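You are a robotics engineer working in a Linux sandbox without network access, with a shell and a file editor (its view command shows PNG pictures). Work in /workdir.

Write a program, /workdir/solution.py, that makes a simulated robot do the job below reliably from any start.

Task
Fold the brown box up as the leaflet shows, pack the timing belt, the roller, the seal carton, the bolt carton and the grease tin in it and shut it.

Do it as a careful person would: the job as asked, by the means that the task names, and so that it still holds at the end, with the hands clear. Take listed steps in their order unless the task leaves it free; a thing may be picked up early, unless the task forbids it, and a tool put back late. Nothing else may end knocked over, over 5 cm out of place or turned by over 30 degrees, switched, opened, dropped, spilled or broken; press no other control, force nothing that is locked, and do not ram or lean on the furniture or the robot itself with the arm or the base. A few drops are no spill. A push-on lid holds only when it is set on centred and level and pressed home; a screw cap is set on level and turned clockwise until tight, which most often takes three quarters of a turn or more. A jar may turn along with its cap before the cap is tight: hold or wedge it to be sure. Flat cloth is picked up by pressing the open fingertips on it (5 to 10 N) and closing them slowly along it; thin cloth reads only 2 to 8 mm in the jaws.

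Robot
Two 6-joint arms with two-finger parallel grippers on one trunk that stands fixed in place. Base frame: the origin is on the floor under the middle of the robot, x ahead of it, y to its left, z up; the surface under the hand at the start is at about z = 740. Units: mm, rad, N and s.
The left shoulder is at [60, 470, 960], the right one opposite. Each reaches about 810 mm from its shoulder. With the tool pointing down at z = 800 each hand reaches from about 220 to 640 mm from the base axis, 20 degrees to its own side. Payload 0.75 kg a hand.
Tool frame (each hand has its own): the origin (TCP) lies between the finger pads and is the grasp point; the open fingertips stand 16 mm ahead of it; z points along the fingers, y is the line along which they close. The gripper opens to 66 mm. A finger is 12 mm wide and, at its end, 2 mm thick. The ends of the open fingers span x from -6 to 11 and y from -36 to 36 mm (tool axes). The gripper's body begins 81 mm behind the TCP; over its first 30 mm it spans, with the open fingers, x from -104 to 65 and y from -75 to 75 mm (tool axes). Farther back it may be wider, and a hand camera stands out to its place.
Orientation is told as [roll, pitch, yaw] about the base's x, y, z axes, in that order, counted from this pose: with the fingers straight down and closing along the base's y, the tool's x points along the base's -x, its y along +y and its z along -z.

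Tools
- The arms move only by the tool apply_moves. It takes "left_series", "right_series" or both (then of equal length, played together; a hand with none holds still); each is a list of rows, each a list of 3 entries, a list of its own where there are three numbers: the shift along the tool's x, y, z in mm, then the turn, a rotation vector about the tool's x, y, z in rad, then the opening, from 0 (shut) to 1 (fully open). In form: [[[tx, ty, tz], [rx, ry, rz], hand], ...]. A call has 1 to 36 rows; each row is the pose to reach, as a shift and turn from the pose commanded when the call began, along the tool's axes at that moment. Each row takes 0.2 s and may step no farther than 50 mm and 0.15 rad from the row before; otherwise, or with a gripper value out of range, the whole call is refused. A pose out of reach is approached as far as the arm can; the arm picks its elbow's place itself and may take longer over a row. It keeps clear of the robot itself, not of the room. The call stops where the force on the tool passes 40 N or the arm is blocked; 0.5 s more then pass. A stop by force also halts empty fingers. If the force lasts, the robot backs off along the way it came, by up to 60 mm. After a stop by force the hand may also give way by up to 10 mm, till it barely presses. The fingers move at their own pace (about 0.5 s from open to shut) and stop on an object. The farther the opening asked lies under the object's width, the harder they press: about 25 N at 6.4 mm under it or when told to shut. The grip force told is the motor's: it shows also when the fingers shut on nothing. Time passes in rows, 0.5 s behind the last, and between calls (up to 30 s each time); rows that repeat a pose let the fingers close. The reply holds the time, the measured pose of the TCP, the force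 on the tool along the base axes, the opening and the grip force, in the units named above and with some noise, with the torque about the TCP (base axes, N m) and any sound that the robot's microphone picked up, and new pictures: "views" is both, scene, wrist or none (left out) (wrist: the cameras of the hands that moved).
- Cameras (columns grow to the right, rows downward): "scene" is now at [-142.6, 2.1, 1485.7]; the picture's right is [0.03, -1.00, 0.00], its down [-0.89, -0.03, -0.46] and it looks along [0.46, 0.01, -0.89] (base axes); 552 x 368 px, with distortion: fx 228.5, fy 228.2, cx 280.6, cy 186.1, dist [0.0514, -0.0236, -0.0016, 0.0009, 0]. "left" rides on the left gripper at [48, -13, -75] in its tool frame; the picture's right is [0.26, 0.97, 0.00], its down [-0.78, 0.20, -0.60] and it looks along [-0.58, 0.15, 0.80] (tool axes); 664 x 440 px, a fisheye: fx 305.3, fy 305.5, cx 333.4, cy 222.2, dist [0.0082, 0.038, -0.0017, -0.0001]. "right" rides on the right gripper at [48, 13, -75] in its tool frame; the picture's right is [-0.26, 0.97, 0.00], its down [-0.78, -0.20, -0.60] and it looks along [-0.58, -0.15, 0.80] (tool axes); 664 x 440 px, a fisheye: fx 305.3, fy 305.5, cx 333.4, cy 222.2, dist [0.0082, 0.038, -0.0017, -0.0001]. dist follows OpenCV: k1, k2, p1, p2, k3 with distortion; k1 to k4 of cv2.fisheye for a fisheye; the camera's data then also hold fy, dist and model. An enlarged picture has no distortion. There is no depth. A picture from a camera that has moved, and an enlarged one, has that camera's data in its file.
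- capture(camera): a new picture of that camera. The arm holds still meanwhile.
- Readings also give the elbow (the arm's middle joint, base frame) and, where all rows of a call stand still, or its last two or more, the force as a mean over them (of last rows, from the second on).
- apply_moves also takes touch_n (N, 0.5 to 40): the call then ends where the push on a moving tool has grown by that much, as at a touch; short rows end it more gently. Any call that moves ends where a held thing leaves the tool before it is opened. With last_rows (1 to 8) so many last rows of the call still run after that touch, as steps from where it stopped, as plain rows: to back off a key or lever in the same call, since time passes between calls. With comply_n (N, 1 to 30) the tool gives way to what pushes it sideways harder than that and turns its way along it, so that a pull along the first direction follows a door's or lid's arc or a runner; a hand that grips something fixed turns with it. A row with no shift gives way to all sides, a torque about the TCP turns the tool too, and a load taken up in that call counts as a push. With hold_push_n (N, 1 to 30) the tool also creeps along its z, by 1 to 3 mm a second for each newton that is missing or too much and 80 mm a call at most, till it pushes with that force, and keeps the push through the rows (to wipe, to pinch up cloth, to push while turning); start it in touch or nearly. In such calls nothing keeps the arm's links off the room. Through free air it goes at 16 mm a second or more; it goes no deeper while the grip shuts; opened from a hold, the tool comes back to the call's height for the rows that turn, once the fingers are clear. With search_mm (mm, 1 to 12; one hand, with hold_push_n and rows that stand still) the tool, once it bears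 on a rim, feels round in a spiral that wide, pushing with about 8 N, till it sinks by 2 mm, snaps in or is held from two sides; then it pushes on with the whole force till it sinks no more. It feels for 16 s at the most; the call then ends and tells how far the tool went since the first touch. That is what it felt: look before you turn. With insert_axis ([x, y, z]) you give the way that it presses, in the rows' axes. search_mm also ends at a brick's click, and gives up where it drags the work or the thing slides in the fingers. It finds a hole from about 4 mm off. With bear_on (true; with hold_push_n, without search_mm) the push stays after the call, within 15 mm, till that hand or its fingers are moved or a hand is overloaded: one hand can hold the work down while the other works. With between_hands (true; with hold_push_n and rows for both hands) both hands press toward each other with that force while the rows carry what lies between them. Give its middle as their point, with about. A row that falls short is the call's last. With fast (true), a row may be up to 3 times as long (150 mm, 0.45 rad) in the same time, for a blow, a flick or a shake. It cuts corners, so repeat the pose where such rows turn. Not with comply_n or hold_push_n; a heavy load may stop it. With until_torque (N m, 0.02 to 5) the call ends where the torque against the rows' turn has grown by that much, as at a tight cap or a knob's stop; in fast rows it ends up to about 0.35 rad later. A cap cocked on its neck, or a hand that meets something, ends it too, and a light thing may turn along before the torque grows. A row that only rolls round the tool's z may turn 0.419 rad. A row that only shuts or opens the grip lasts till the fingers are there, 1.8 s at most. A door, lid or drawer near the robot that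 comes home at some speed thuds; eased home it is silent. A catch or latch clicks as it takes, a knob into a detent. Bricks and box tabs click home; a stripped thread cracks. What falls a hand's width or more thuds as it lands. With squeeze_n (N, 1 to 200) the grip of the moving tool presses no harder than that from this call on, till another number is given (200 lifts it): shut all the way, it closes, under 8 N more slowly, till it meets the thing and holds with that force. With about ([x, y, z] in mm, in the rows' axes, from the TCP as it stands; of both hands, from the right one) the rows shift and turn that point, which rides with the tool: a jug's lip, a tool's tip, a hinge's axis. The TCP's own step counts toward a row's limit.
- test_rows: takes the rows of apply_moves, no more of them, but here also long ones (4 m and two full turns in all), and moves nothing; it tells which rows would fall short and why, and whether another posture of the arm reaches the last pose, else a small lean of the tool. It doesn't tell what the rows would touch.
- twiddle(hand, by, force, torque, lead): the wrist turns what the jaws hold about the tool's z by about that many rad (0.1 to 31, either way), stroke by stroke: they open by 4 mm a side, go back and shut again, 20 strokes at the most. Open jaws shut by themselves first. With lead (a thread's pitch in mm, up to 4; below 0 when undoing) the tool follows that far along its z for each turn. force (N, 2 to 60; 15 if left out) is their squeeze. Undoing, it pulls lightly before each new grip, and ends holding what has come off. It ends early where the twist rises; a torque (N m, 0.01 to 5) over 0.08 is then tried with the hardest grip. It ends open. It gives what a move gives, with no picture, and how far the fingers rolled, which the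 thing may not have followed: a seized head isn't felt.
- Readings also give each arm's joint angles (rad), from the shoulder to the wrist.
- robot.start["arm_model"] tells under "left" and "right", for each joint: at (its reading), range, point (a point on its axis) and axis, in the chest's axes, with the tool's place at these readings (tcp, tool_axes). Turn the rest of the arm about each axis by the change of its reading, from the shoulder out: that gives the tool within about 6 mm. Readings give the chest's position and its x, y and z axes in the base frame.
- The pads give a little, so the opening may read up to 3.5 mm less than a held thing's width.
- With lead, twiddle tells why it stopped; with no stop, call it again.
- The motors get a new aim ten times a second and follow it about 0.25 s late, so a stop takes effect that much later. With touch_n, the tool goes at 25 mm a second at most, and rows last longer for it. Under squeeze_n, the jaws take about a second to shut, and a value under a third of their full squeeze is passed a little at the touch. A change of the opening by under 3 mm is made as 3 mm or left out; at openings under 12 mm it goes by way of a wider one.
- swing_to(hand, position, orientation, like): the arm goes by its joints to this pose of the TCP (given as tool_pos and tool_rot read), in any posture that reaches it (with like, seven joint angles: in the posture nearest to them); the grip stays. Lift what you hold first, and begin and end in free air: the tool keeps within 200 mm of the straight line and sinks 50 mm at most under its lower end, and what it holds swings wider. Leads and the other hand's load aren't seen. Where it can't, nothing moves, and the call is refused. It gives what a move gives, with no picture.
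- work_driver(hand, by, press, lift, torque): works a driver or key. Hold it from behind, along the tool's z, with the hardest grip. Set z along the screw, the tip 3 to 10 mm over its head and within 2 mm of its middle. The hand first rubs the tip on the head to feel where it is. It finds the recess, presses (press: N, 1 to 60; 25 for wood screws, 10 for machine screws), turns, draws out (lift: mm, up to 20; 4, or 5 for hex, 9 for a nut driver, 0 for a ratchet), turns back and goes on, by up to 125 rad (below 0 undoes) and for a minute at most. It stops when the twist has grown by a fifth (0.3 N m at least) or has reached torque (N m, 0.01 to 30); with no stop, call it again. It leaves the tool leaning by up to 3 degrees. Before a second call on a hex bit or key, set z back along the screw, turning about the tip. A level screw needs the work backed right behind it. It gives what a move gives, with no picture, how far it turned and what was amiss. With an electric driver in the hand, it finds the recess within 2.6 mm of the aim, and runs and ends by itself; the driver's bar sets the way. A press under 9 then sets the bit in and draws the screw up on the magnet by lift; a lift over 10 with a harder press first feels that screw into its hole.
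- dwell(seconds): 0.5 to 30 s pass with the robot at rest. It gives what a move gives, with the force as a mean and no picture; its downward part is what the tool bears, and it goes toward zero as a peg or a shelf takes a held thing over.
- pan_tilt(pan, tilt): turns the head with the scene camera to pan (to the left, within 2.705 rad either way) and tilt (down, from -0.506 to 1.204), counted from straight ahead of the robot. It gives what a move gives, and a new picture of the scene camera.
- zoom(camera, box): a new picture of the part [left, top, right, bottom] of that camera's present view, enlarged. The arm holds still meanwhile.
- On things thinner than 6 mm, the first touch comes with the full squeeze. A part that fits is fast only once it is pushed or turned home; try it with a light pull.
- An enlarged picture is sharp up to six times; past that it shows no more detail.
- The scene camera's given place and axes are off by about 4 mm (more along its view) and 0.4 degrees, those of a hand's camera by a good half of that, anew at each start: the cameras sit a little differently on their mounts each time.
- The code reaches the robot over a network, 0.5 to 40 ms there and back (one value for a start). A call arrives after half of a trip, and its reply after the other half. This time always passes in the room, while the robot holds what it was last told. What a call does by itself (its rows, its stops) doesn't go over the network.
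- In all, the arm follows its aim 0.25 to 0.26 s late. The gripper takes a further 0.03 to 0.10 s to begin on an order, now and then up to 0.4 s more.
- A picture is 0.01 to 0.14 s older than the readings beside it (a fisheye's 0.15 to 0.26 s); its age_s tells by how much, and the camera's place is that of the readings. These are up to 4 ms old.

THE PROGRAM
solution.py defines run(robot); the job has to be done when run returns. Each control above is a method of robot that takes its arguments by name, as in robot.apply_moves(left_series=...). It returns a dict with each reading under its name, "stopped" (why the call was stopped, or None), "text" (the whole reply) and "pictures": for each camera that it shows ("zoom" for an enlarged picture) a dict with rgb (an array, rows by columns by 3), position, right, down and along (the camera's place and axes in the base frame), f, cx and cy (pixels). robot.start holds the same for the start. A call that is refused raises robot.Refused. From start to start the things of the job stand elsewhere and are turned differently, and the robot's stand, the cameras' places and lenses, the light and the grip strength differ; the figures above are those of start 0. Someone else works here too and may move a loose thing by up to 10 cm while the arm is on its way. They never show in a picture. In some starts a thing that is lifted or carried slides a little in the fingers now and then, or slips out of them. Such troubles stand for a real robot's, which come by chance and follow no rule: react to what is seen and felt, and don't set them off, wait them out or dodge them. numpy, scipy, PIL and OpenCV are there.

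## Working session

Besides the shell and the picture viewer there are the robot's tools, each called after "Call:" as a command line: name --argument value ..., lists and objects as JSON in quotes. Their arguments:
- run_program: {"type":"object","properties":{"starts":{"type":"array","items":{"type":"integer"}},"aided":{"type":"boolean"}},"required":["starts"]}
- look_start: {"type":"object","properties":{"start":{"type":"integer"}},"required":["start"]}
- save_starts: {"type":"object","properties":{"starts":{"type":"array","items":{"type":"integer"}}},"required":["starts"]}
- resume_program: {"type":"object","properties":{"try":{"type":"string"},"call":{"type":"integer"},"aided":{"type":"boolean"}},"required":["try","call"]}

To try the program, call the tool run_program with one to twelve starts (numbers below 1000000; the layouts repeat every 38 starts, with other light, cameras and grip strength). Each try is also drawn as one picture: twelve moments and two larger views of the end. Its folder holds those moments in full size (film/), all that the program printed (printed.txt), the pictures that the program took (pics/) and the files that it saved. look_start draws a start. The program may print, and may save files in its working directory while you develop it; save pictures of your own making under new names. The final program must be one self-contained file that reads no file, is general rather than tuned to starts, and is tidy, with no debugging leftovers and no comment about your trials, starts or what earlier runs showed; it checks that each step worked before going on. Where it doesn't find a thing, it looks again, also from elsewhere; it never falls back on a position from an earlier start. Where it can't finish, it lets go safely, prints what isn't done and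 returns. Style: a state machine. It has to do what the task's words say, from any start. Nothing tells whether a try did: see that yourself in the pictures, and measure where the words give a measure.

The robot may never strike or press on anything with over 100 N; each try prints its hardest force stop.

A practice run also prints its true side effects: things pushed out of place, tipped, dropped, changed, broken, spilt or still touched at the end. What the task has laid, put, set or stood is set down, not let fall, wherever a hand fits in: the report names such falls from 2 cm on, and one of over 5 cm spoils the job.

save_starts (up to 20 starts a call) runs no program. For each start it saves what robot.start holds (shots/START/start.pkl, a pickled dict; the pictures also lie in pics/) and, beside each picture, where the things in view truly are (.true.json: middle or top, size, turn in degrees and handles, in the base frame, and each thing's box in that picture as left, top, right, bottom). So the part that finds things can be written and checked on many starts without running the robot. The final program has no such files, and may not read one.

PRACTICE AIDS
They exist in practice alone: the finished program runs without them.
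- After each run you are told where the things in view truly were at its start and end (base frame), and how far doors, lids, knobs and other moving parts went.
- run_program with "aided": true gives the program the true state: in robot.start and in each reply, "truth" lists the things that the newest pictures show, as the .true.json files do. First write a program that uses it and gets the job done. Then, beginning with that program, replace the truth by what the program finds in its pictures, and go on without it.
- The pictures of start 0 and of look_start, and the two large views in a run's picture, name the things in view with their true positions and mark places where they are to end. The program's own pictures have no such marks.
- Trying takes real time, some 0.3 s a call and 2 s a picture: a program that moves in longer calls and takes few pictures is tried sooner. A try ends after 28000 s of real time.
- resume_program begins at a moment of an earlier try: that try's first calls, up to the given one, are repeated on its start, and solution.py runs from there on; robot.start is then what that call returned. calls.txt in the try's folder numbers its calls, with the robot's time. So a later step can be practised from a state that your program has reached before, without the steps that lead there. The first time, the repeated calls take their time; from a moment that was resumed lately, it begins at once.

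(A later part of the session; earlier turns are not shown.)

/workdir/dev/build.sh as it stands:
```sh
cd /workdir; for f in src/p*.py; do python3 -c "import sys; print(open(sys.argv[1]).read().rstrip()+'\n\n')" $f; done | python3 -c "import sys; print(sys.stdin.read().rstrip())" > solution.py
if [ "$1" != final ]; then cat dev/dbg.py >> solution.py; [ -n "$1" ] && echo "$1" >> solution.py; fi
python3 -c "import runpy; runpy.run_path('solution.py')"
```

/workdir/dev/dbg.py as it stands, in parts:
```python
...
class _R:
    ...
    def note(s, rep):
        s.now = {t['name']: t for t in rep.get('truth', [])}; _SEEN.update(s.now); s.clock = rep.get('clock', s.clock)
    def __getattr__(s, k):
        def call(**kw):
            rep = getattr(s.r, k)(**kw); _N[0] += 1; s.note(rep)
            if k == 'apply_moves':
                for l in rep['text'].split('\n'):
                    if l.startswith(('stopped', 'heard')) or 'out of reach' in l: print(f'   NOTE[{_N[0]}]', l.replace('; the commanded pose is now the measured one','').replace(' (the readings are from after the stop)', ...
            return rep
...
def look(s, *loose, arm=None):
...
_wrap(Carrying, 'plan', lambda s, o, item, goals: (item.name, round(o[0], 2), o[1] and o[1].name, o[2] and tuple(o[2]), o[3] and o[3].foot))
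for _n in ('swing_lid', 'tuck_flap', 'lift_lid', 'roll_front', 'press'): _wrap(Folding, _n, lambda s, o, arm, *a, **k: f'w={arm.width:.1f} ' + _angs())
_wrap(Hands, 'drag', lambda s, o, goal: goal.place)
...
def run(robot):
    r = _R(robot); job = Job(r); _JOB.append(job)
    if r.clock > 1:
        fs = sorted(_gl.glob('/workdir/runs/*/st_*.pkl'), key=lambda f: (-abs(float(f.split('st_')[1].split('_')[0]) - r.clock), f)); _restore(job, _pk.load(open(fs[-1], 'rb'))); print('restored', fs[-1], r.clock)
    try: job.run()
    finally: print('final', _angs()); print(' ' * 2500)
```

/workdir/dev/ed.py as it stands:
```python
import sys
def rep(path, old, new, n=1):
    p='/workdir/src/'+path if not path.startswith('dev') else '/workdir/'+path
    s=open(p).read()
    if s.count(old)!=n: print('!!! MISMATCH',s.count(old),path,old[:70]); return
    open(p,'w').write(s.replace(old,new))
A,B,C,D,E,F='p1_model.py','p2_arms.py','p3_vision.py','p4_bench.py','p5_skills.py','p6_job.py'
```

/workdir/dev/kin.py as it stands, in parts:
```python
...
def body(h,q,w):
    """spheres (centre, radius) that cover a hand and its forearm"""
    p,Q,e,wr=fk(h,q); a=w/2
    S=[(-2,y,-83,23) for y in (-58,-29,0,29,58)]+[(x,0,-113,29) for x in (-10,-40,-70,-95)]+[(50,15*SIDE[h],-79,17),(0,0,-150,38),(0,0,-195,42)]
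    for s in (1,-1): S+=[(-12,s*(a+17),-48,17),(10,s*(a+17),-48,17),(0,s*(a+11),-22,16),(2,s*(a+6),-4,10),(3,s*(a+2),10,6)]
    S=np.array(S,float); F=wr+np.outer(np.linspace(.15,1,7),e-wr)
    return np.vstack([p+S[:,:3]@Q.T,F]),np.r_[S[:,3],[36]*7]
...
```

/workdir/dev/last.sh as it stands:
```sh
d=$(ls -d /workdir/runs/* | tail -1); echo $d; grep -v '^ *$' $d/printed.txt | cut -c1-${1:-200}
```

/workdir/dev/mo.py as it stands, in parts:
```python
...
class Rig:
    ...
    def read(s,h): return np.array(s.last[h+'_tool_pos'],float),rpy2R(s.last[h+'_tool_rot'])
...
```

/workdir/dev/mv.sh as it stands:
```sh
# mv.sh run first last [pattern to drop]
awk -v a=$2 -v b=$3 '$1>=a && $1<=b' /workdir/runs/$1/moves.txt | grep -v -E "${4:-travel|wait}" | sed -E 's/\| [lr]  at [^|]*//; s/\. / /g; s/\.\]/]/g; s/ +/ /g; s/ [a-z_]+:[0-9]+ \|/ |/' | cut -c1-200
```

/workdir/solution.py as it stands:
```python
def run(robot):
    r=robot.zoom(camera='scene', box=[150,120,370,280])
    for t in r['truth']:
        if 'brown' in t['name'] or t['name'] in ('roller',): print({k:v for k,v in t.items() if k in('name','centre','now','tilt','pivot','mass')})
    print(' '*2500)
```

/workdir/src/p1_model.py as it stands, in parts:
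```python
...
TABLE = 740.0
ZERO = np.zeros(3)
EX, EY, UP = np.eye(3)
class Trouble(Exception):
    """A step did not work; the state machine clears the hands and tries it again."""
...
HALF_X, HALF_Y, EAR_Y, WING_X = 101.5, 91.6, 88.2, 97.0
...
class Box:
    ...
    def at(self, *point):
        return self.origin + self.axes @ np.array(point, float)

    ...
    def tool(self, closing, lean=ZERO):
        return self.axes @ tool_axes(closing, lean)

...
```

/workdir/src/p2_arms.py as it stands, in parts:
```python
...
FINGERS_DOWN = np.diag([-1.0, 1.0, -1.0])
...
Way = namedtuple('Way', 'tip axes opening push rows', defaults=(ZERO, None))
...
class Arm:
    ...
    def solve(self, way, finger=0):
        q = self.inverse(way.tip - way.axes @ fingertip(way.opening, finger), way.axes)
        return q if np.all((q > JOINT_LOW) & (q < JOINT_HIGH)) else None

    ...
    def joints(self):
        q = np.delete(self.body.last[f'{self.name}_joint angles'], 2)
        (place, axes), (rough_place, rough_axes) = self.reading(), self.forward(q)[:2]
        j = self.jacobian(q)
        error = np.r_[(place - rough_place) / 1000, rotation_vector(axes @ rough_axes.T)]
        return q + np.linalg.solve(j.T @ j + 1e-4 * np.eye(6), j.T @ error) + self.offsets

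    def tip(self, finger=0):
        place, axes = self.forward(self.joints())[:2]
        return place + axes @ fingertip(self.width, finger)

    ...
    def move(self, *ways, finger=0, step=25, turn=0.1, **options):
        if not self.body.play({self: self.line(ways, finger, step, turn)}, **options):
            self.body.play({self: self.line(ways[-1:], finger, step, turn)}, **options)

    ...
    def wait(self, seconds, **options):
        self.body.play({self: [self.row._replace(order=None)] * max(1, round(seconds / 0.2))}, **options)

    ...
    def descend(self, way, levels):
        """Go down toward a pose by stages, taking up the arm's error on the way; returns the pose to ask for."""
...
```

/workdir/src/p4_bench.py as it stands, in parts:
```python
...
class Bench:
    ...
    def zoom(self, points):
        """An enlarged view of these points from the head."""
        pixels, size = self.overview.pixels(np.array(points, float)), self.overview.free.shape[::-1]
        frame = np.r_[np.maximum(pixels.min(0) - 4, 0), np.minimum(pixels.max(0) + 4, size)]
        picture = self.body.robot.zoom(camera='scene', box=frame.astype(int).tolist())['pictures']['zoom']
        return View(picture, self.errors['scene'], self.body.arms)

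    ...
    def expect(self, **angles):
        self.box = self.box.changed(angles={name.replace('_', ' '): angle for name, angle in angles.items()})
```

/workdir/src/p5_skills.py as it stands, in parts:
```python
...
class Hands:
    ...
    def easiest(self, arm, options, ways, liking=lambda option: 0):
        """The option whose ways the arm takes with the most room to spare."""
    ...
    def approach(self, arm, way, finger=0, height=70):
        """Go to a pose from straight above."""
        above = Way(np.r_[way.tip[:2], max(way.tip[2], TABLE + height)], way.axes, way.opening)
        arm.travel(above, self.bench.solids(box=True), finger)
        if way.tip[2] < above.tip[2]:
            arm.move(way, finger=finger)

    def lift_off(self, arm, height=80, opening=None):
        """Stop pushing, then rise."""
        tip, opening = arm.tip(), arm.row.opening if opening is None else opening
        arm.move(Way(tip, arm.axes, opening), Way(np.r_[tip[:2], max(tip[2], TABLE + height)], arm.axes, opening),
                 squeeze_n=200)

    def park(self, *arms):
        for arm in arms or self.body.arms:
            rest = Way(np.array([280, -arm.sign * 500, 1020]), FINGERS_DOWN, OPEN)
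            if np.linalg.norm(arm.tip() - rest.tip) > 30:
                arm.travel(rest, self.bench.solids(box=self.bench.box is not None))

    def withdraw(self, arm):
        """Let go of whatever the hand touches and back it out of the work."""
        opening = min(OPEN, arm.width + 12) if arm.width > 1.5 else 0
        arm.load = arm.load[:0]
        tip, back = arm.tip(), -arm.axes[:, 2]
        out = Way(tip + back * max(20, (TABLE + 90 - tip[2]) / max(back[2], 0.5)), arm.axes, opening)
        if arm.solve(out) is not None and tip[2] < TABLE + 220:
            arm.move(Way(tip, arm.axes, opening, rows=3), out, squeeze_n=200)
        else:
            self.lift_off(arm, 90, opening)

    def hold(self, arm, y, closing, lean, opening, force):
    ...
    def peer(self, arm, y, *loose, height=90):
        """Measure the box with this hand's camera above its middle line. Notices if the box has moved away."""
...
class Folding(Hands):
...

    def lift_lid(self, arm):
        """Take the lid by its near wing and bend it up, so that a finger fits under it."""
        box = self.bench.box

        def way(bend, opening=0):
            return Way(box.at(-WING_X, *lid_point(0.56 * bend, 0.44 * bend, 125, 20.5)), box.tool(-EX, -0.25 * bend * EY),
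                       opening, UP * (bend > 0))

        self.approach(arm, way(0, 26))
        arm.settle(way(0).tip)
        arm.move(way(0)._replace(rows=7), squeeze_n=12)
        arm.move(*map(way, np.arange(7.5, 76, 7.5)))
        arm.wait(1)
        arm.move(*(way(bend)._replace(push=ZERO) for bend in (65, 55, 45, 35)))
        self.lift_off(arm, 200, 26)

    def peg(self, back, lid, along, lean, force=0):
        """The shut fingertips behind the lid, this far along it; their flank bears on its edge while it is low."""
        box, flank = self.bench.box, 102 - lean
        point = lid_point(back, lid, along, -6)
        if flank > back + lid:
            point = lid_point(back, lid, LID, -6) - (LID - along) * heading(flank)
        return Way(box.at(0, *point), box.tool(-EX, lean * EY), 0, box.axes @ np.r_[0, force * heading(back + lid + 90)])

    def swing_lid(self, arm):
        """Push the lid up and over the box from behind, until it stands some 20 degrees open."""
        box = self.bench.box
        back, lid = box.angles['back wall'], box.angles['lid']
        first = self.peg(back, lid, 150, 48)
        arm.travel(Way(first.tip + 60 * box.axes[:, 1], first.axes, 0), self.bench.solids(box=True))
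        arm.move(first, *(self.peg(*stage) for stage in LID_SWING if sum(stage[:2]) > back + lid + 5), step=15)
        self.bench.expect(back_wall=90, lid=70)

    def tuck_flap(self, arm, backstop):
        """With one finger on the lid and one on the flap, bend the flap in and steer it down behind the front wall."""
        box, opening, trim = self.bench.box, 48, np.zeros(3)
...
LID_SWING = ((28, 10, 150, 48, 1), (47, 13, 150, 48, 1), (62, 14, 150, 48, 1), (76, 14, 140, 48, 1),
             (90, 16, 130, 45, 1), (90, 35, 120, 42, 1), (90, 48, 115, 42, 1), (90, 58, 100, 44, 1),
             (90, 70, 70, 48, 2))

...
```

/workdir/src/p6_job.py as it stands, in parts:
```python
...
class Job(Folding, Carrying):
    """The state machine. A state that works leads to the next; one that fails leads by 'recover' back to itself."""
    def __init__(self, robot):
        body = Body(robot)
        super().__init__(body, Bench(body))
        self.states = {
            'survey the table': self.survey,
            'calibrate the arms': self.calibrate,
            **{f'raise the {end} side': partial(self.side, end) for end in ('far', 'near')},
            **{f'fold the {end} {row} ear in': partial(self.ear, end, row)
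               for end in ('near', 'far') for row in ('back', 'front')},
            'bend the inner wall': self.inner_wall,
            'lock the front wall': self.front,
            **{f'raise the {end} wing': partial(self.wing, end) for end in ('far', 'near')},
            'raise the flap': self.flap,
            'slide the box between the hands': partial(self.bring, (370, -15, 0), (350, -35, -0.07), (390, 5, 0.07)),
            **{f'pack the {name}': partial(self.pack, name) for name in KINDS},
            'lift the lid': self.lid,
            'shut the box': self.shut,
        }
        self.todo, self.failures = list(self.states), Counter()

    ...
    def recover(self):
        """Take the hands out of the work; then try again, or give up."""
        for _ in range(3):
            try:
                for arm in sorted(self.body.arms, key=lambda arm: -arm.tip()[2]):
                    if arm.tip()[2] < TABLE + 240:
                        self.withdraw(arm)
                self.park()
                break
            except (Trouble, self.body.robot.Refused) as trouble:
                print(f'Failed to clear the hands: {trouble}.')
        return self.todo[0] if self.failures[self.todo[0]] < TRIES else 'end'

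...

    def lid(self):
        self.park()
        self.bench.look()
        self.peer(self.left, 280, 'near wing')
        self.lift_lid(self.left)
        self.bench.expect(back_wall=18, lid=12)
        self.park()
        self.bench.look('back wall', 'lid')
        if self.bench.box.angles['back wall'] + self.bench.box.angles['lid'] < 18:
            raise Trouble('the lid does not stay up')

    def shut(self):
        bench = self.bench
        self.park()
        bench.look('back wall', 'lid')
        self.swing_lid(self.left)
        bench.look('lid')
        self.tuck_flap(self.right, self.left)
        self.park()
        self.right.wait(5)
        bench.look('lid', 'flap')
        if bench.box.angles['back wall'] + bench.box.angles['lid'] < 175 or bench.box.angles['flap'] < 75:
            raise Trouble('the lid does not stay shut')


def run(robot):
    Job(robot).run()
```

Call:
resume_program --try "082_start13" --call 814 --aided true

```text
start 13: the program ran to its end; ended at 1481 s after 1 calls; force stops 0; side effects: kit box left dust is still touched; picture: runs/083_start13/film.png
truly, at the start (base frame, mm): brown box middle [442.0, -35.0, 741.0], turned 11.0 degrees; timing belt middle [571.0, -476.0, 753.0], turned 46.0 degrees; brown box inside top [442.0, -34.0, 743.0], turned 11.0 degrees; roller middle [442.0, -368.0, 753.0], turned -108.0 degrees; seal carton middle [327.0, 390.0, 751.0], turned -64.0 degrees; bolt carton middle [462.0, 466.0, 752.0], turned 13.0 degrees; grease tin middle [612.0, 274.0, 752.0], turned -44.0 degrees; brown box left lid wing middle [284.0, 167.0, 741.0], turned to 0.0 degrees (shut 90.0, open 0.0); brown box lid middle [398.0, 187.0, 741.0], turned to 0.0 degrees (shut 90.0, open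 0.0); brown box left back ear middle [296.0, 53.0, 741.0], turned to 0.0 degrees (shut 90.0, open 0.0); brown box back wall middle [419.0, 78.0, 741.0], turned to -0.0 degrees (shut 90.0, open 0.0); brown box left side middle [319.0, -60.0, 741.0], turned to 0.0 degrees (shut 90.0, open 0.0); brown box lid flap middle [377.0, 291.0, 741.0], turned to 0.0 degrees (shut 90.0, open 0.0); brown box left front ear middle [342.0, -175.0, 741.0], turned to -0.0 degrees (shut 90.0, open 0.0); brown box right lid wing middle [511.0, 212.0, 741.0], turned to 0.0 degrees (shut 90.0, open 0.0); brown box right back ear middle [543.0, 102.0, 741.0], turned to 0.0 degrees (shut 90.0, open 0.0)
truly, at the end (base frame, mm): brown box middle [384.0, -86.0, 765.0], turned 2.0 degrees; timing belt middle [329.0, -85.0, 780.0], turned 90.0 degrees; brown box inside top [384.0, -85.0, 766.0], turned 2.0 degrees; roller middle [448.0, -118.0, 771.0], turned 45.0 degrees; seal carton middle [387.0, -53.0, 786.0], turned 92.0 degrees; bolt carton middle [387.0, -119.0, 770.0], turned 92.0 degrees; grease tin middle [447.0, -53.0, 787.0], turned -10.0 degrees; brown box left lid wing middle [282.0, 102.0, 879.0], turned to 88.0 degrees (shut 90.0, open 0.0); brown box lid flap middle [377.0, 181.0, 935.0], turned to 54.2 degrees (shut 90.0, open 0.0); brown box lid middle [379.0, 114.0, 862.0], turned to 10.9 degrees (shut 90.0, open 0.0); brown box left back ear middle [306.0, -2.0, 812.0], turned to 74.3 degrees (shut 90.0, open 0.0); brown box back wall middle [381.0, 24.0, 799.0], turned to 12.1 degrees (shut 90.0, open 0.0); brown box right lid wing middle [477.0, 107.0, 879.0], turned to 86.7 degrees (shut 90.0, open 0.0); brown box right back ear middle [457.0, 1.0, 812.0], turned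 to 76.5 degrees (shut 90.0, open 0.0); brown box left side middle [283.0, -95.0, 788.0], turned to 89.2 degrees (shut 90.0, open 0.0); vice jaw middle [233.0, -780.0, 950.0], slid to -0.0 (shut 0.0, open 80.0)
truly, parts that move: brown box left lid wing turns from 90 (shut) to 0 (open) degrees: 0 at the start, 0 to 88.9 on the way, 88 at the end; brown box lid turns from 90 (shut) to 0 (open) degrees: 0 at the start, 0 to 10.9 on the way, 10.9 at the end; brown box left back ear turns from 90 (shut) to 0 (open) degrees: 0 at the start, 0 to 74.3 on the way, 74.3 at the end; brown box back wall turns from 90 (shut) to 0 (open) degrees: -0 at the start, -0 to 12.1 on the way, 12.1 at the end; brown box left side turns from 90 (shut) to 0 (open) degrees: 0 at the start, 0 to 89.9 on the way, 89.2 at the end; brown box lid flap turns from 90 (shut) to 0 (open) degrees: 0 at the start, 0 to 54.6 on the way, 54.2 at the end; brown box left front ear turns from 90 (shut) to 0 (open) degrees: -0 at the start, -0 to -0 on the way, -0 at the end; brown box right lid wing turns from 90 (shut) to 0 (open) degrees: 0 at the start, 0 to 86.8 on the way, 86.7 at the end
```

```bash
cd /workdir; sh dev/last.sh 170; cp $(ls -t runs/083*/pics/*zoom.png | head -1) /tmp/a.png
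```

```text
/workdir/runs/083_start13
{'name': 'brown box', 'centre': [384.0, -86.0, 765.0], 'tilt': 15}
{'name': 'brown box inside'}
{'name': 'roller', 'centre': [448.0, -118.0, 771.0], 'tilt': 15}
{'name': 'brown box left lid wing', 'centre': [282.0, 102.0, 879.0], 'pivot': [282.0, 111.0, 862.0], 'now': 88.0}
{'name': 'brown box lid flap', 'centre': [377.0, 181.0, 935.0], 'pivot': [377.0, 182.0, 915.0], 'now': 54.2}
{'name': 'brown box lid', 'centre': [379.0, 114.0, 862.0], 'pivot': [381.0, 45.0, 809.0], 'now': 10.9}
{'name': 'brown box left back ear', 'centre': [306.0, -2.0, 812.0], 'pivot': [280.0, -10.0, 811.0], 'now': 74.3}
{'name': 'brown box back wall', 'centre': [381.0, 24.0, 799.0], 'pivot': [382.0, 2.0, 788.0], 'now': 12.1}
{'name': 'brown box right lid wing', 'centre': [477.0, 107.0, 879.0], 'pivot': [476.0, 116.0, 862.0], 'now': 86.7}
{'name': 'brown box right back ear', 'centre': [457.0, 1.0, 812.0], 'pivot': [484.0, -5.0, 811.0], 'now': 76.5}
{'name': 'brown box left side', 'centre': [283.0, -95.0, 788.0], 'pivot': [283.0, -89.0, 765.0], 'now': 89.2}
{'name': 'brown box right side', 'centre': [486.0, -90.0, 788.0], 'pivot': [486.0, -84.0, 765.0], 'now': 89.6}
```

View /tmp/a.png

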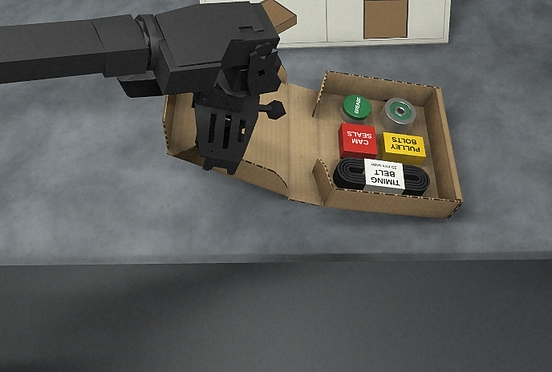

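```bash
cd /workdir; for f in e31 e33 e34 e36 e37; do echo "--- $f"; grep -v -E '^(exec|def lid|    a=np|    return np.arr|def peg|    Q=aimQ\(L,\(1,0,0\),\(0,lean|    c=np.rad|    if f>c|    return L.W|    t=L.b.truth|    print\(. .\*2000)' dev/$f.py | cut -c1-260; done
```

```text
--- e31
import cv2
def zoomat(L,cam,P,half,name):
    r=L.b.r; pic=r.capture(camera=cam)['pictures'][cam]; c=Cam(pic); u,v=c.project(P); H,Wd=pic['rgb'].shape[:2]
    box=[int(max(0,u-half*1.5)),int(max(0,v-half)),int(min(Wd,u+half*1.5)),int(min(H,v+half))]; print(cam,u,v)
    z=r.zoom(camera=cam,box=box)['pictures']['zoom']['rgb']; cv2.imwrite(name+'.png',z[...,::-1]); cv2.imwrite(name+'_f.png',pic['rgb'][...,::-1])
def run(robot):
    L=Lab(robot); b=L.b; h='left'; L.park('right'); out=[]
    c0=Cam(robot.start['pictures']['scene'])
    P=np.array([330,170,1000.]); v=unit(P-c0.p)
    z=unit(np.cross(v,[0,1,0])); z*=-np.sign(z[2]); y=np.cross(v,z)
    for i,(yy,w) in enumerate(((y,66),(v,66),(-y,0),(-v,66))):
        Q=frame(z,yy)
        if best_ik(h,P+Q[:,2]*90,Q) is None: print('no',i); continue
        b.play(**{h:b.jplan(h,P+Q[:,2]*106,Q,w)}); p,Q=b.pose(h)
        u=c0.project(p-Q[:,2]*100); pic=robot.zoom(camera='scene',box=[int(u[0]-65),int(u[1]-65),int(u[0]+65),int(u[1]+65)])['pictures']['zoom']
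        out.append((pic,p,Q))
    pickle.dump(out,open('g.pkl','wb')); print(' '*2000)
--- e33
def run(robot):
    L=Lab(robot); b=L.b; W=L.W; L.locate(); h='left'
    Q=fk('right',b.aim['right'])[1]; b.go('right',(W(0,-88,22),Q,26,Z3,2)); L.locate()
    Q=aimQ(L,(1,0,0),(0,-35,0)); Q=Q if Q[2,0]<0 else Q@Rz(np.pi); t=W(101.5,-42,27)
    L.hop('right',t,Q,30,z=90); b.settle('right',t); b.go('right',(t,Q,0,b.push['right'],2),(t,Q,0,b.push['right']-10*UP,3)); L.locate(); L.sh('right')
    tb,tl=lidang(L); print(tb,tl); t,Q,w,F=peg(L,tb,tl,152,50)
    L.hop(h,t+L.B@[0,40,0],Q,0,z=150)
    def go(*S): b.go(h,*[peg(L,*e) for e in S],step=15); print(S[-1],np.round(lidang(L)),np.array(b.last[h+'_ft_force']),angs(b))
    go((tb,tl,152,50),(28,10,150,50,1),(47,13,150,50,1),(62,14,150,50,1))
    for T in (.4,3,10,30):
        go((76,14,140,50,1),(90,16,130,45,1))
        for i in range(int(T/7)+1): b.wait(h,T/(int(T/7)+1))
        go((70,10,140,50),(40,4,150,50)); b.wait(h,3); print('T',T,lidang(L))
    print('clock',b.last['clock'])
--- e34
def run(robot):
    L=Lab(robot); b=L.b; W=L.W; L.locate(); h='left'
    def go(*S): b.go(h,*[peg(L,*e) for e in S],step=15); print(S[-1],np.round(lidang(L)),np.array(b.last[h+'_ft_force']),angs(b))
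    go((47,10,150,50,1),(62,14,150,50,1),(76,14,140,50,1),(90,16,130,45,1)); go((90,35,110,42,1),(90,48,100,40,1)); go((90,58,100,40,1))
    print('clock',b.last['clock'])
    Q=fk('right',b.aim['right'])[1]; t=W(101.5,-42,27); b.go('right',(t,Q,14,Z3,3),(t-Q[:,2]*70,Q,14,Z3)); L.sh('right'); L.locate()
    go((90,68,100,40,2)); go((90,76,100,40,2)); go((90,82,110,40,2)); go((90,90,120,40,3)); go((90,92,120,40,8))
    b.wait(h,2); print('clock',b.last['clock'])
    t=b.tip(h); Q=pegQ(L,40)
    for z in (10,30,60,100): b.go(h,(t+UP*z,Q,0,Z3)); b.wait(h,1); print(z,lidang(L),angs(b))
--- e36
def run(robot):
    L=Lab(robot); b=L.b; W=L.W; L.locate(); h='left'
    tb,tl=lidang(L); print(tb,tl); t,Q,w,F=peg(L,tb,tl,150,50)
    b.play(left=b.jplan(h,np.array([540,400,980.]),Q,0)); b.play(left=b.jplan(h,t+L.B@[0,90,30],Q,0)); b.go(h,(t+L.B@[0,40,0],Q,0,Z3))
    def go(*S): b.go(h,*[peg(L,*e) for e in S],step=15); print(S[-1],np.round(lidang(L)),np.array(b.last[h+'_ft_force']),angs(b))
    go((tb,tl,150,50),(47,10,150,50,1),(62,14,150,50,1),(76,14,140,50,1),(90,16,130,45,1)); go((90,35,120,42,1),(90,48,120,40,1)); go((90,58,120,40,1))
    go((90,68,120,35,2)); go((90,73,120,30,2)); go((90,78,120,30,2)); go((90,83,120,30,2)); go((90,88,120,30,3)); go((90,92,120,30,8))
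    b.wait(h,2); print('clock',b.last['clock'])
    t=b.tip(h); Q=pegQ(L,30)
    for z in (10,30,60,100): b.go(h,(t+UP*z,Q,0,Z3)); b.wait(h,1); print(z,lidang(L),angs(b))
--- e37
def run(robot):
    L=Lab(robot); b=L.b; W=L.W; L.locate(); h='left'
    def sh(t): print(t,np.round(lidang(L)),np.array(b.last[h+'_ft_force']),np.array(b.last['right_ft_force']),(b.tip('right')-L.o)@L.B,angs(b))
    def go(*S): b.go(h,*[peg(L,*e) for e in S],step=15); sh(S[-1])
    go((90,72,120,30,2))
    Q=aimQ(L,(1,0,0),(0,-50,0)); Q=Q if Q[2,0]<0 else Q@Rz(np.pi)
    b.play(right=b.jplan('right',W(0,-130,110),Q,0)); b.go('right',(W(0,-92,72),Q,0,Z3)); b.settle('right',W(0,-92,72)); f=b.push['right']; sh('near')
    b.go('right',(W(0,-78,72),Q,0,f+[0,1,0]),step=4); sh('pushed')
    b.play(left=b.plan(h,[peg(L,90,80,120,30,2)+(5,)]),right=b.plan('right',[(W(0,-78,60),Q,0,f+[0,1,0],5)])); sh('in')
    b.go('right',(W(0,-120,90),Q,0,Z3)); sh('away')
    go((90,85,130,30,2)); go((90,90,140,30,3)); go((90,92,150,30,8)); go((90,92,150,30,16))
    b.wait(h,2); print('clock',b.last['clock'])
    t=b.tip(h); Q=pegQ(L,30)
    for z in (10,30,60,100): b.go(h,(t+UP*z,Q,0,Z3)); b.wait(h,1); sh(z)
```

```bash
cd /workdir; cat > /tmp/e1.py <<'EOF'
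exec(open('/workdir/dev/ed.py').read())
rep(E, '''    def lift_lid(self, arm):''', '''    def steady(self, arm):
        """Take hold of a side wall and press the box down on the table."""
        box = self.bench.box

        def ways(option):
            side, closing = option
            return [Way(box.at(side * HALF_X, -35, 32), box.tool(closing * EX, -35 * EY), 22)]

        way = ways(self.easiest(arm, product((1, -1), (1, -1)), ways, liking=lambda option: 0.1 * option[0]))[0]
        self.approach(arm, way._replace(tip=way.tip + 40 * UP))
        way = arm.descend(way, (30, 20, 8))
        arm.move(way, way._replace(opening=0, rows=7), way._replace(opening=0, push=-10 * UP), squeeze_n=15)
        if not 1 < arm.width < 5:
            raise Trouble('the side wall is not in the fingers')

    def lift_lid(self, arm):''')
rep(E, '''    def swing_lid(self, arm):
        """Push the lid up and over the box from behind, until it stands some 20 degrees open."""''', '''    def swing_lid(self, arm, holder):
        """Push the lid up and over the box from behind, until it stands some 20 degrees open; the holder lets go."""''')
rep(E, '''        arm.move(first, *(self.peg(*stage) for stage in LID_SWING if sum(stage[:2]) > back + lid + 5), step=15)
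''', '''        arm.move(first, *(self.peg(*stage) for stage in LID_SWING if sum(stage[:2]) > back + lid + 5), step=15)
        arm.wait(4)
        self.withdraw(holder)
        arm.move(self.peg(90, 70, 70, 48, 2), step=10)
''')
rep(E, """(90, 58, 100, 44, 1),
             (90, 70, 70, 48, 2))""", """(90, 56, 100, 44, 1))""")
s=open('src/'+F).read()
a=s.index("    def lid(self"); b=s.index("        bench.look('lid')\n")
s=s[:a]+'''    def shut(self):
        bench = self.bench
        self.park()
        bench.look('back wall', 'lid')
        self.steady(self.right)
        for _ in range(3):
            if bench.box.angles['back wall'] + bench.box.angles['lid'] > 18:
                break
            self.peer(self.left, 280, 'near wing')
            self.lift_lid(self.left)
            bench.expect(back_wall=18, lid=12)
            self.park(self.left)
            bench.look('back wall', 'lid')
        else:
            raise Trouble('the lid does not stay up')
        self.swing_lid(self.left, self.right)
'''+s[b:]
s=s.replace("            'lift the lid': self.lid,\n","")
open('src/'+F,'w').write(s)
rep('dev/dbg.py', "for _n in ('swing_lid',", "for _n in ('steady', 'swing_lid',")
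rep('dev/dbg.py', "            if k == 'apply_moves':\n", "            if k == 'apply_moves' and globals().get('FILM') and _N[0] >= FILM: s.note(s.r.zoom(camera='scene', box=[130, 90, 400, 290]))\n            if k == 'apply_moves':\n")
EOF
python3 /tmp/e1.py && sh dev/build.sh "FROM='shut the box'; MAX_FAIL=1; FILM=1" && echo built
```

```text
built
```

```bash
cd /workdir; sed -i "s/s.note(s.r.zoom(camera='scene', box=\[130, 90, 400, 290\]))/s.note(s.r.zoom(camera='scene', box=[130, 90, 400, 290])); _N[0] += 1/" dev/dbg.py; sh dev/build.sh "FROM='shut the box'; MAX_FAIL=1; FILM=1" && echo built
```

```text
built
```

Call:
resume_program --try "082_start13" --call 804 --aided true

```text
start 13: the program ran to its end; ended at 1439 s after 19 calls; force stops 0; side effects: kit box left side is still touched; kit seals was dropped, not set down; seal carton was let fall 7 cm into its place; picture: runs/084_start13/film.png
truly, at the start (base frame, mm): brown box middle [442.0, -35.0, 741.0], turned 11.0 degrees; timing belt middle [571.0, -476.0, 753.0], turned 46.0 degrees; brown box inside top [442.0, -34.0, 743.0], turned 11.0 degrees; roller middle [442.0, -368.0, 753.0], turned -108.0 degrees; seal carton middle [327.0, 390.0, 751.0], turned -64.0 degrees; bolt carton middle [462.0, 466.0, 752.0], turned 13.0 degrees; grease tin middle [612.0, 274.0, 752.0], turned -44.0 degrees; brown box left lid wing middle [284.0, 167.0, 741.0], turned to 0.0 degrees (shut 90.0, open 0.0); brown box lid middle [398.0, 187.0, 741.0], turned to 0.0 degrees (shut 90.0, open 0.0); brown box left back ear middle [296.0, 53.0, 741.0], turned to 0.0 degrees (shut 90.0, open 0.0); brown box back wall middle [419.0, 78.0, 741.0], turned to -0.0 degrees (shut 90.0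, open 0.0); brown box left side middle [319.0, -60.0, 741.0], turned to 0.0 degrees (shut 90.0, open 0.0); brown box lid flap middle [377.0, 291.0, 741.0], turned to 0.0 degrees (shut 90.0, open 0.0); brown box left front ear middle [342.0, -175.0, 741.0], turned to -0.0 degrees (shut 90.0, open 0.0); brown box right lid wing middle [511.0, 212.0, 741.0], turned to 0.0 degrees (shut 90.0, open 0.0); brown box right back ear middle [543.0, 102.0, 741.0], turned to 0.0 degrees (shut 90.0, open 0.0)
truly, at the end (base frame, mm): brown box middle [373.0, -19.0, 741.0], turned -4.0 degrees; timing belt middle [320.0, -9.0, 756.0], turned 86.0 degrees; brown box inside top [373.0, -17.0, 743.0], turned -4.0 degrees; roller middle [433.0, -53.0, 756.0], turned 41.0 degrees; seal carton middle [439.0, 189.0, 754.0], turned 179.0 degrees; bolt carton middle [462.0, 466.0, 752.0], turned 13.0 degrees; grease tin middle [612.0, 274.0, 752.0], turned -44.0 degrees; brown box left side middle [272.0, -12.0, 766.0], turned to 89.9 degrees (shut 90.0, open 0.0); brown box left front ear middle [295.0, -102.0, 766.0], turned to 89.6 degrees (shut 90.0, open 0.0); brown box wall top middle [367.0, -107.0, 790.0], turned to 89.5 degrees (shut 90.0, open 0.0); brown box inner wall middle [367.0, -103.0, 766.0], turned to 89.7 degrees (shut 90.0, open 0.0); brown box front wall middle [367.0, -110.0, 766.0], turned to 89.4 degrees (shut 90.0, open 0.0); brown box left back ear middle [304.0, 82.0, 765.0], turned to 73.9 degrees (shut 90.0, open 0.0); brown box back wall middle [381.0, 97.0, 741.0], turned to 0.0 degrees (shut 90.0, open 0.0); brown box right side middle [474.0, -25.0, 766.0], turned to 90.3 degrees (shut 90.0, open 0.0); brown box right back ear middle [454.0, 71.0,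 765.0], turned to 76.2 degrees (shut 90.0, open 0.0)
truly, parts that move: brown box left lid wing turns from 90 (shut) to 0 (open) degrees: 0 at the start, 0 to 88.3 on the way, 88.2 at the end; brown box lid turns from 90 (shut) to 0 (open) degrees: 0 at the start, 0 to 0 on the way, 0 at the end; brown box left back ear turns from 90 (shut) to 0 (open) degrees: 0 at the start, 0 to 73.9 on the way, 73.9 at the end; brown box back wall turns from 90 (shut) to 0 (open) degrees: -0 at the start, -0 to -0 on the way, 0 at the end; brown box left side turns from 90 (shut) to 0 (open) degrees: 0 at the start, 0 to 89.9 on the way, 89.9 at the end; brown box lid flap turns from 90 (shut) to 0 (open) degrees: 0 at the start, 0 to 54.6 on the way, 54.2 at the end; brown box left front ear turns from 90 (shut) to 0 (open) degrees: -0 at the start, -0 to 89.6 on the way, 89.6 at the end; brown box right lid wing turns from 90 (shut) to 0 (open) degrees: 0 at the start, 0 to 86.8 on the way, 86.7 at the end
```

```bash
cd /workdir; sh dev/last.sh 170; sh dev/mv.sh 084_start13 804 1000 'xxx' | sed -E 's/ (fs|ffe|ns|nfe|fw|wt|iw)=[0-9]+//g'
```

```text
/workdir/runs/084_start13
restored /workdir/runs/082_start13/st_1414.5_273.pkl 1420.1
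== shut the box @call 783 t=1421
  look0[786] s q=0.93 at [376.2 -14.4  -3.1] err [ 5.2  3.8 -0.3] bw=1/0 l=-1/-0 nbe=88/74
  steady[796] w=2.2 fw=89 wt=90 iw=90 fs=90 fbe=76 ns=90 nbe=74 nw=88
   NOTE[798] left hand out of reach, approached as far as the arm can: row 9 (row 9: joint 5 at its end (1 is at the shoulder); short by 21.0 mm and 0.105 rad) travel:508
Failed to shut the box: a move was stopped: out of reach.
Failed to clear the hands: a pose is out of the left hand's reach.
Failed to clear the hands: a pose is out of the left hand's reach.
Failed to clear the hands: a pose is out of the left hand's reach.
== shut the box @call 800 t=1439
Not done: shut the box.
final fw=89 wt=90 iw=90 fs=90 fbe=76 ns=90 nbe=74 nw=88
```

```bash
cd /workdir; grep -n -i -E 'stopp|left the|thud' runs/084_start13/calls.txt | tail -5; ls runs/084_start13; sed -n '735,742p' runs/084_start13/calls.txt | cut -c1-200
```

```text
calls.txt
film
film.png
look000.pkl
moves.txt
pics
printed.txt
solution.py
st_1420.8_273.pkl
st_1438.7_265.pkl
735 1336.2 s apply_moves
736 1337.1 s apply_moves
737 1338.0 s apply_moves
738 1339.0 s apply_moves
739 1340.5 s apply_moves
740 1341.6 s apply_moves
741 1346.5 s apply_moves
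742 1347.3 s apply_moves
```

Call:
resume_program --try "082_start13" --call 805 --aided true

```text
start 13: the program ran to its end; ended at 1438 s after 19 calls; force stops 0; side effects: kit box left side is still touched; kit seals was dropped, not set down; seal carton was let fall 7 cm into its place; picture: runs/085_start13/film.png
truly, at the start (base frame, mm): brown box middle [442.0, -35.0, 741.0], turned 11.0 degrees; timing belt middle [571.0, -476.0, 753.0], turned 46.0 degrees; brown box inside top [442.0, -34.0, 743.0], turned 11.0 degrees; roller middle [442.0, -368.0, 753.0], turned -108.0 degrees; seal carton middle [327.0, 390.0, 751.0], turned -64.0 degrees; bolt carton middle [462.0, 466.0, 752.0], turned 13.0 degrees; grease tin middle [612.0, 274.0, 752.0], turned -44.0 degrees; brown box left lid wing middle [284.0, 167.0, 741.0], turned to 0.0 degrees (shut 90.0, open 0.0); brown box lid middle [398.0, 187.0, 741.0], turned to 0.0 degrees (shut 90.0, open 0.0); brown box left back ear middle [296.0, 53.0, 741.0], turned to 0.0 degrees (shut 90.0, open 0.0); brown box back wall middle [419.0, 78.0, 741.0], turned to -0.0 degrees (shut 90.0, open 0.0); brown box left side middle [319.0, -60.0, 741.0], turned to 0.0 degrees (shut 90.0, open 0.0); brown box lid flap middle [377.0, 291.0, 741.0], turned to 0.0 degrees (shut 90.0, open 0.0); brown box left front ear middle [342.0, -175.0, 741.0], turned to -0.0 degrees (shut 90.0, open 0.0); brown box right lid wing middle [511.0, 212.0, 741.0], turned to 0.0 degrees (shut 90.0, open 0.0); brown box right back ear middle [543.0, 102.0, 741.0], turned to 0.0 degrees (shut 90.0, open 0.0)
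truly, at the end (base frame, mm): brown box middle [373.0, -19.0, 741.0], turned -4.0 degrees; timing belt middle [320.0, -9.0, 756.0], turned 86.0 degrees; brown box inside top [373.0, -17.0, 743.0], turned -4.0 degrees; roller middle [433.0, -53.0, 756.0], turned 41.0 degrees; seal carton middle [438.0, 189.0, 754.0], turned 179.0 degrees; bolt carton middle [462.0, 466.0, 752.0], turned 13.0 degrees; grease tin middle [612.0, 274.0, 752.0], turned -44.0 degrees; brown box left side middle [271.0, -12.0, 766.0], turned to 89.8 degrees (shut 90.0, open 0.0); brown box wall top middle [367.0, -107.0, 790.0], turned to 89.5 degrees (shut 90.0, open 0.0); brown box inner wall middle [367.0, -104.0, 766.0], turned to 89.7 degrees (shut 90.0, open 0.0); brown box front wall middle [366.0, -111.0, 766.0], turned to 89.4 degrees (shut 90.0, open 0.0); brown box left back ear middle [303.0, 82.0, 766.0], turned to 73.9 degrees (shut 90.0, open 0.0); brown box back wall middle [380.0, 97.0, 741.0], turned to 0.0 degrees (shut 90.0, open 0.0); brown box right side middle [474.0, -26.0, 766.0], turned to 90.3 degrees (shut 90.0, open 0.0); brown box right back ear middle [454.0, 70.0, 765.0], turned to 76.2 degrees (shut 90.0, open 0.0); brown box left lid wing middle [290.0, 216.0, 760.0], turned to 88.2 degrees (shut 90.0, open 0.0)
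truly, parts that move: brown box left lid wing turns from 90 (shut) to 0 (open) degrees: 0 at the start, 0 to 88.2 on the way, 88.2 at the end; brown box lid turns from 90 (shut) to 0 (open) degrees: 0 at the start, 0 to 0 on the way, 0 at the end; brown box left back ear turns from 90 (shut) to 0 (open) degrees: 0 at the start, 0 to 73.9 on the way, 73.9 at the end; brown box back wall turns from 90 (shut) to 0 (open) degrees: -0 at the start, -0 to -0 on the way, 0 at the end; brown box left side turns from 90 (shut) to 0 (open) degrees: 0 at the start, 0 to 89.9 on the way, 89.8 at the end; brown box lid flap turns from 90 (shut) to 0 (open) degrees: 0 at the start, 0 to 0 on the way, 0 at the end; brown box left front ear turns from 90 (shut) to 0 (open) degrees: -0 at the start, -0 to -0 on the way, -0 at the end; brown box right lid wing turns from 90 (shut) to 0 (open) degrees: 0 at the start, 0 to 0 on the way, 0 at the end
```

```bash
cd /workdir; sh dev/last.sh 170; sh dev/mv.sh 085_start13 804 1000 'xxx' | sed -E 's/ (fs|ffe|ns|nfe|fw|wt|iw)=[0-9]+//g'
```

```text
/workdir/runs/085_start13
restored /workdir/runs/084_start13/st_1420.8_273.pkl 1420.1
== shut the box @call 785 t=1421
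  look0[788] s q=0.93 at [376.2 -14.4  -3.1] err [ 5.2  3.8 -0.3] bw=1/0 l=-1/-0 nbe=88/74
  steady[798] w=2.2 fw=89 wt=90 iw=90 fs=90 fbe=76 ns=90 nbe=74 nw=88
   NOTE[800] left hand out of reach, approached as far as the arm can: row 9 (row 9: joint 5 at its end (1 is at the shoulder); short by 21.0 mm and 0.105 rad) travel:508
Failed to shut the box: a move was stopped: out of reach.
Failed to clear the hands: a pose is out of the left hand's reach.
Failed to clear the hands: a pose is out of the left hand's reach.
Failed to clear the hands: a pose is out of the left hand's reach.
== shut the box @call 802 t=1438
Not done: shut the box.
final fw=89 wt=90 iw=90 fs=90 fbe=76 ns=90 nbe=74 nw=88
```

```bash
cd /workdir; cat > /tmp/e1.py <<'EOF'
exec(open('/workdir/dev/ed.py').read())
rep('dev/dbg.py', "    try: job.run()\n", """    if globals().get('RESYNC'):
        for a in job.body.arms:
            P = np.array([280., -a.sign * 500, 1036]); job.body.last = r.swing_to(hand=a.name, position=P.tolist(), orientation=[0, 0, 0]); a.sent = P, FINGERS_DOWN
            a.row = a.row._replace(joints=a.joints(), push=ZERO)
    try: (globals().get('EXP') or Job.run)(job)
""")
rep(F, """                for arm in sorted(self.body.arms, key=lambda arm: -arm.tip()[2]):
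                    if arm.tip()[2] < TABLE + 240:
                        self.withdraw(arm)
""", """                for arm in sorted(self.body.arms, key=lambda arm: -arm.tip()[2]):
                    if arm.tip()[2] < TABLE + 240:
                        self.withdraw(arm)
""")
rep(E, """        out = Way(tip + back * max(20, (TABLE + 90 - tip[2]) / max(back[2], 0.5)), arm.axes, opening)
        if arm.solve(out) is not None and tip[2] < TABLE + 220:
            arm.move(Way(tip, arm.axes, opening, rows=3), out, squeeze_n=200)
        else:
            self.lift_off(arm, 90, opening)
""", """        arm.row = arm.row._replace(opening=opening)
        for way_out in back / max(back[2], 0.5), UP:
            ways = [Way(tip, arm.axes, opening, rows=3), Way(tip + way_out * max(20, TABLE + 90 - tip[2]), arm.axes, opening)]
            if all(arm.solve(way) is not None for way in ways):
                return arm.move(*ways, squeeze_n=200)
        arm.wait(0.6, squeeze_n=200)
""")
EOF
python3 /tmp/e1.py; rm runs/08[45]*/st_*; sh dev/build.sh "FROM='pack the seal carton'; MAX_FAIL=2; RESYNC=1; FILM=862" && echo built
```

```text
built
```

```bash
cd /workdir; sh dev/build.sh "FROM='pack the seal carton'; MAX_FAIL=2; RESYNC=1; FILM=860" && echo built
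```

```text
built
```

Call:
resume_program --try "082_start13" --call 805 --aided true

```text
start 13: the program ran to its end; ended at 1611 s after 135 calls; force stops 1, the hardest at 41 N; side effects: none; picture: runs/086_start13/film.png
truly, at the start (base frame, mm): brown box middle [442.0, -35.0, 741.0], turned 11.0 degrees; timing belt middle [571.0, -476.0, 753.0], turned 46.0 degrees; brown box inside top [442.0, -34.0, 743.0], turned 11.0 degrees; roller middle [442.0, -368.0, 753.0], turned -108.0 degrees; seal carton middle [327.0, 390.0, 751.0], turned -64.0 degrees; bolt carton middle [462.0, 466.0, 752.0], turned 13.0 degrees; grease tin middle [612.0, 274.0, 752.0], turned -44.0 degrees; brown box left lid wing middle [284.0, 167.0, 741.0], turned to 0.0 degrees (shut 90.0, open 0.0); brown box lid middle [398.0, 187.0, 741.0], turned to 0.0 degrees (shut 90.0, open 0.0); brown box left back ear middle [296.0, 53.0, 741.0], turned to 0.0 degrees (shut 90.0, open 0.0); brown box back wall middle [419.0, 78.0, 741.0], turned to -0.0 degrees (shut 90.0, open 0.0); brown box left side middle [319.0, -60.0, 741.0], turned to 0.0 degrees (shut 90.0, open 0.0); brown box lid flap middle [377.0, 291.0, 741.0], turned to 0.0 degrees (shut 90.0, open 0.0); brown box left front ear middle [342.0, -175.0, 741.0], turned to -0.0 degrees (shut 90.0, open 0.0); brown box right lid wing middle [511.0, 212.0, 741.0], turned to 0.0 degrees (shut 90.0, open 0.0); brown box right back ear middle [543.0, 102.0, 741.0], turned to 0.0 degrees (shut 90.0, open 0.0)
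truly, at the end (base frame, mm): brown box middle [389.0, -65.0, 741.0], turned -22.0 degrees; timing belt middle [342.0, -39.0, 756.0], turned 67.0 degrees; brown box inside top [390.0, -63.0, 743.0], turned -22.0 degrees; roller middle [435.0, -116.0, 756.0], turned 22.0 degrees; seal carton middle [405.0, -29.0, 754.0], turned -22.0 degrees; bolt carton middle [379.0, -95.0, 755.0], turned 68.0 degrees; grease tin middle [460.0, -56.0, 755.0], turned -66.0 degrees; vice jaw middle [233.0, -780.0, 950.0], slid to -0.0 (shut 0.0, open 80.0); vice screw bar middle [158.0, -780.0, 926.0], turned to -0.0 degrees (shut 0.0, open 200.0); brown box lid flap middle [490.0, 181.0, 877.0], turned to 54.9 degrees (shut 90.0, open 0.0); scrap tray middle [475.0, 710.0, 753.0], turned -90.0 degrees; brown box left lid wing middle [372.0, 152.0, 815.0], turned to 88.4 degrees (shut 90.0, open 0.0); brown box wall top middle [355.0, -147.0, 790.0], turned to 89.3 degrees (shut 90.0, open 0.0); brown box right front ear middle [423.0, -174.0, 766.0], turned to 89.6 degrees (shut 90.0, open 0.0)
truly, parts that move: brown box left lid wing turns from 90 (shut) to 0 (open) degrees: 0 at the start, 0 to 91.2 on the way, 88.4 at the end; brown box lid turns from 90 (shut) to 0 (open) degrees: 0 at the start, -0.1 to 93.2 on the way, 84.7 at the end; brown box left back ear turns from 90 (shut) to 0 (open) degrees: 0 at the start, 0 to 100 on the way, 86.6 at the end; brown box back wall turns from 90 (shut) to 0 (open) degrees: -0 at the start, -0 to -0 on the way, 0 at the end; brown box left side turns from 90 (shut) to 0 (open) degrees: 0 at the start, 0 to 91.6 on the way, 91.6 at the end; brown box lid flap turns from 90 (shut) to 0 (open) degrees: 0 at the start, 0 to 54.9 on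 the way, 54.9 at the end; brown box left front ear turns from 90 (shut) to 0 (open) degrees: -0 at the start, -0 to 89.6 on the way, 89.6 at the end; brown box right lid wing turns from 90 (shut) to 0 (open) degrees: 0 at the start, 0 to 86.8 on the way, 86.8 at the end
```

```bash
cd /workdir; sh dev/last.sh 170
```

```text
/workdir/runs/086_start13
restored /workdir/runs/082_start13/st_1414.5_273.pkl 1420.1
== pack the seal carton @call 784 t=1425
  look0[785] s q=0.94 at [376.3 -14.4  -3.1] err [ 6.1  4.2 -0.6] nbe=88/74
  spot s seal carton [442.  194.4 740. ] [4.  5.4 0. ]
  plan[786] ('seal carton', 0.95, 'left', (90, 10), array([382.5,  25.3, 743. ]))
  spot l seal carton [440.6 194.  740. ] [2.6 5.  0. ]
  look1[805] s q=0.99 at [376.3 -14.4  -3.1] err [3.3 4.6 0.8] nbe=88/74
  spot s seal carton [380.8  24.9 743. ] [3.8 4.9 2. ]
== pack the bolt carton @call 807 t=1462
  look2[808] s q=0.99 at [376.3 -14.4  -3.1] err [3.3 4.6 0.8] nbe=88/74
  spot s bolt carton MISSING ([462.0, 466.0, 752.0], 0)
  spot s bolt carton MISSING ([462.0, 466.0, 752.0], 0)
  spot s bolt carton [461.7 473.  740. ] [-0.3  7.   1.9]
  plan[811] ('bolt carton', 0.85, 'left', (90, 30), array([377.7, -45.5, 743. ]))
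  spot l bolt carton MISSING ([486.0, 548.0, 752.0], 0)
Failed to pack the bolt carton: the bolt carton is not where it was.
== pack the bolt carton @call 816 t=1473
  look3[817] s q=0.99 at [376.3 -14.4  -3.1] err [3.3 4.6 0.8] nbe=88/74
  spot s bolt carton [483.8 554.  740. ] [-2.2  6.   2.3]
  plan[818] ('bolt carton', np.float64(0.79), 'left', (90, 20), array([377.6, -45.5, 743. ]))
  spot l bolt carton [484.2 553.6 740. ] [-1.8  5.6  0.9]
  look4[836] s q=0.99 at [376.3 -14.4  -3.1] err [3.3 4.6 0.8] nbe=88/74
  spot s bolt carton [376.3 -46.4 743. ] [3.3 4.6 0.9]
== pack the grease tin @call 838 t=1506
  look5[839] s q=0.99 at [376.3 -14.4  -3.1] err [3.3 4.6 0.8] nbe=88/74
  spot s grease tin [612.  281.2 740. ] [ 0.   7.2 44. ]
  plan[840] ('grease tin', 0.85, 'left', (90, -30), array([440.3,  20.2, 743. ]))
  spot l grease tin [612.5 281.7 740. ] [ 0.5  7.7 44. ]
  look6[858] s q=0.99 at [376.3 -14.4  -3.1] err [3.3 4.6 0.8] nbe=88/74
  spot s grease tin [440.5  17.1 743. ] [  2.5   5.1 -43. ]
== shut the box @call 861 t=1538
  look7[862] s q=0.99 at [376.3 -14.4  -3.1] err [3.3 4.6 0.8] bw=1/0 l=-1/-0 nbe=88/74
  steady[872] w=2.2 fw=89 wt=89 iw=90 fs=90 fbe=76 ns=90 nbe=74 nw=88
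  look8[877] l q=0.99 at [376.3 -14.1  -3.2] err [3.5 5.1 0.5] nbe=88/74 nw=92/88
  lift_lid[899] w=26.5 fw=89 wt=89 iw=90 flap=54 ffe=90 ns=89 nfe=90 nbe=76 nw=88
  look9[902] s q=0.99 at [375.  -14.   -2.3] err [3.6 4.6 0.7] bw=1/0 l=19/30 nbe=88/76
   NOTE[906] stopped in row 35 (left hand): the force on the tool passed its limit at 41 N swing_lid:1418 shut:1914
Failed to shut the box: a move was stopped: stopped in row 35 (left hand): the force on the tool passed its limit at 41 N (the readings are from after the stop); the comm
== shut the box @call 916 t=1611
Not done: shut the box.
final wt=89 flap=55 ffe=90 nw=88
```

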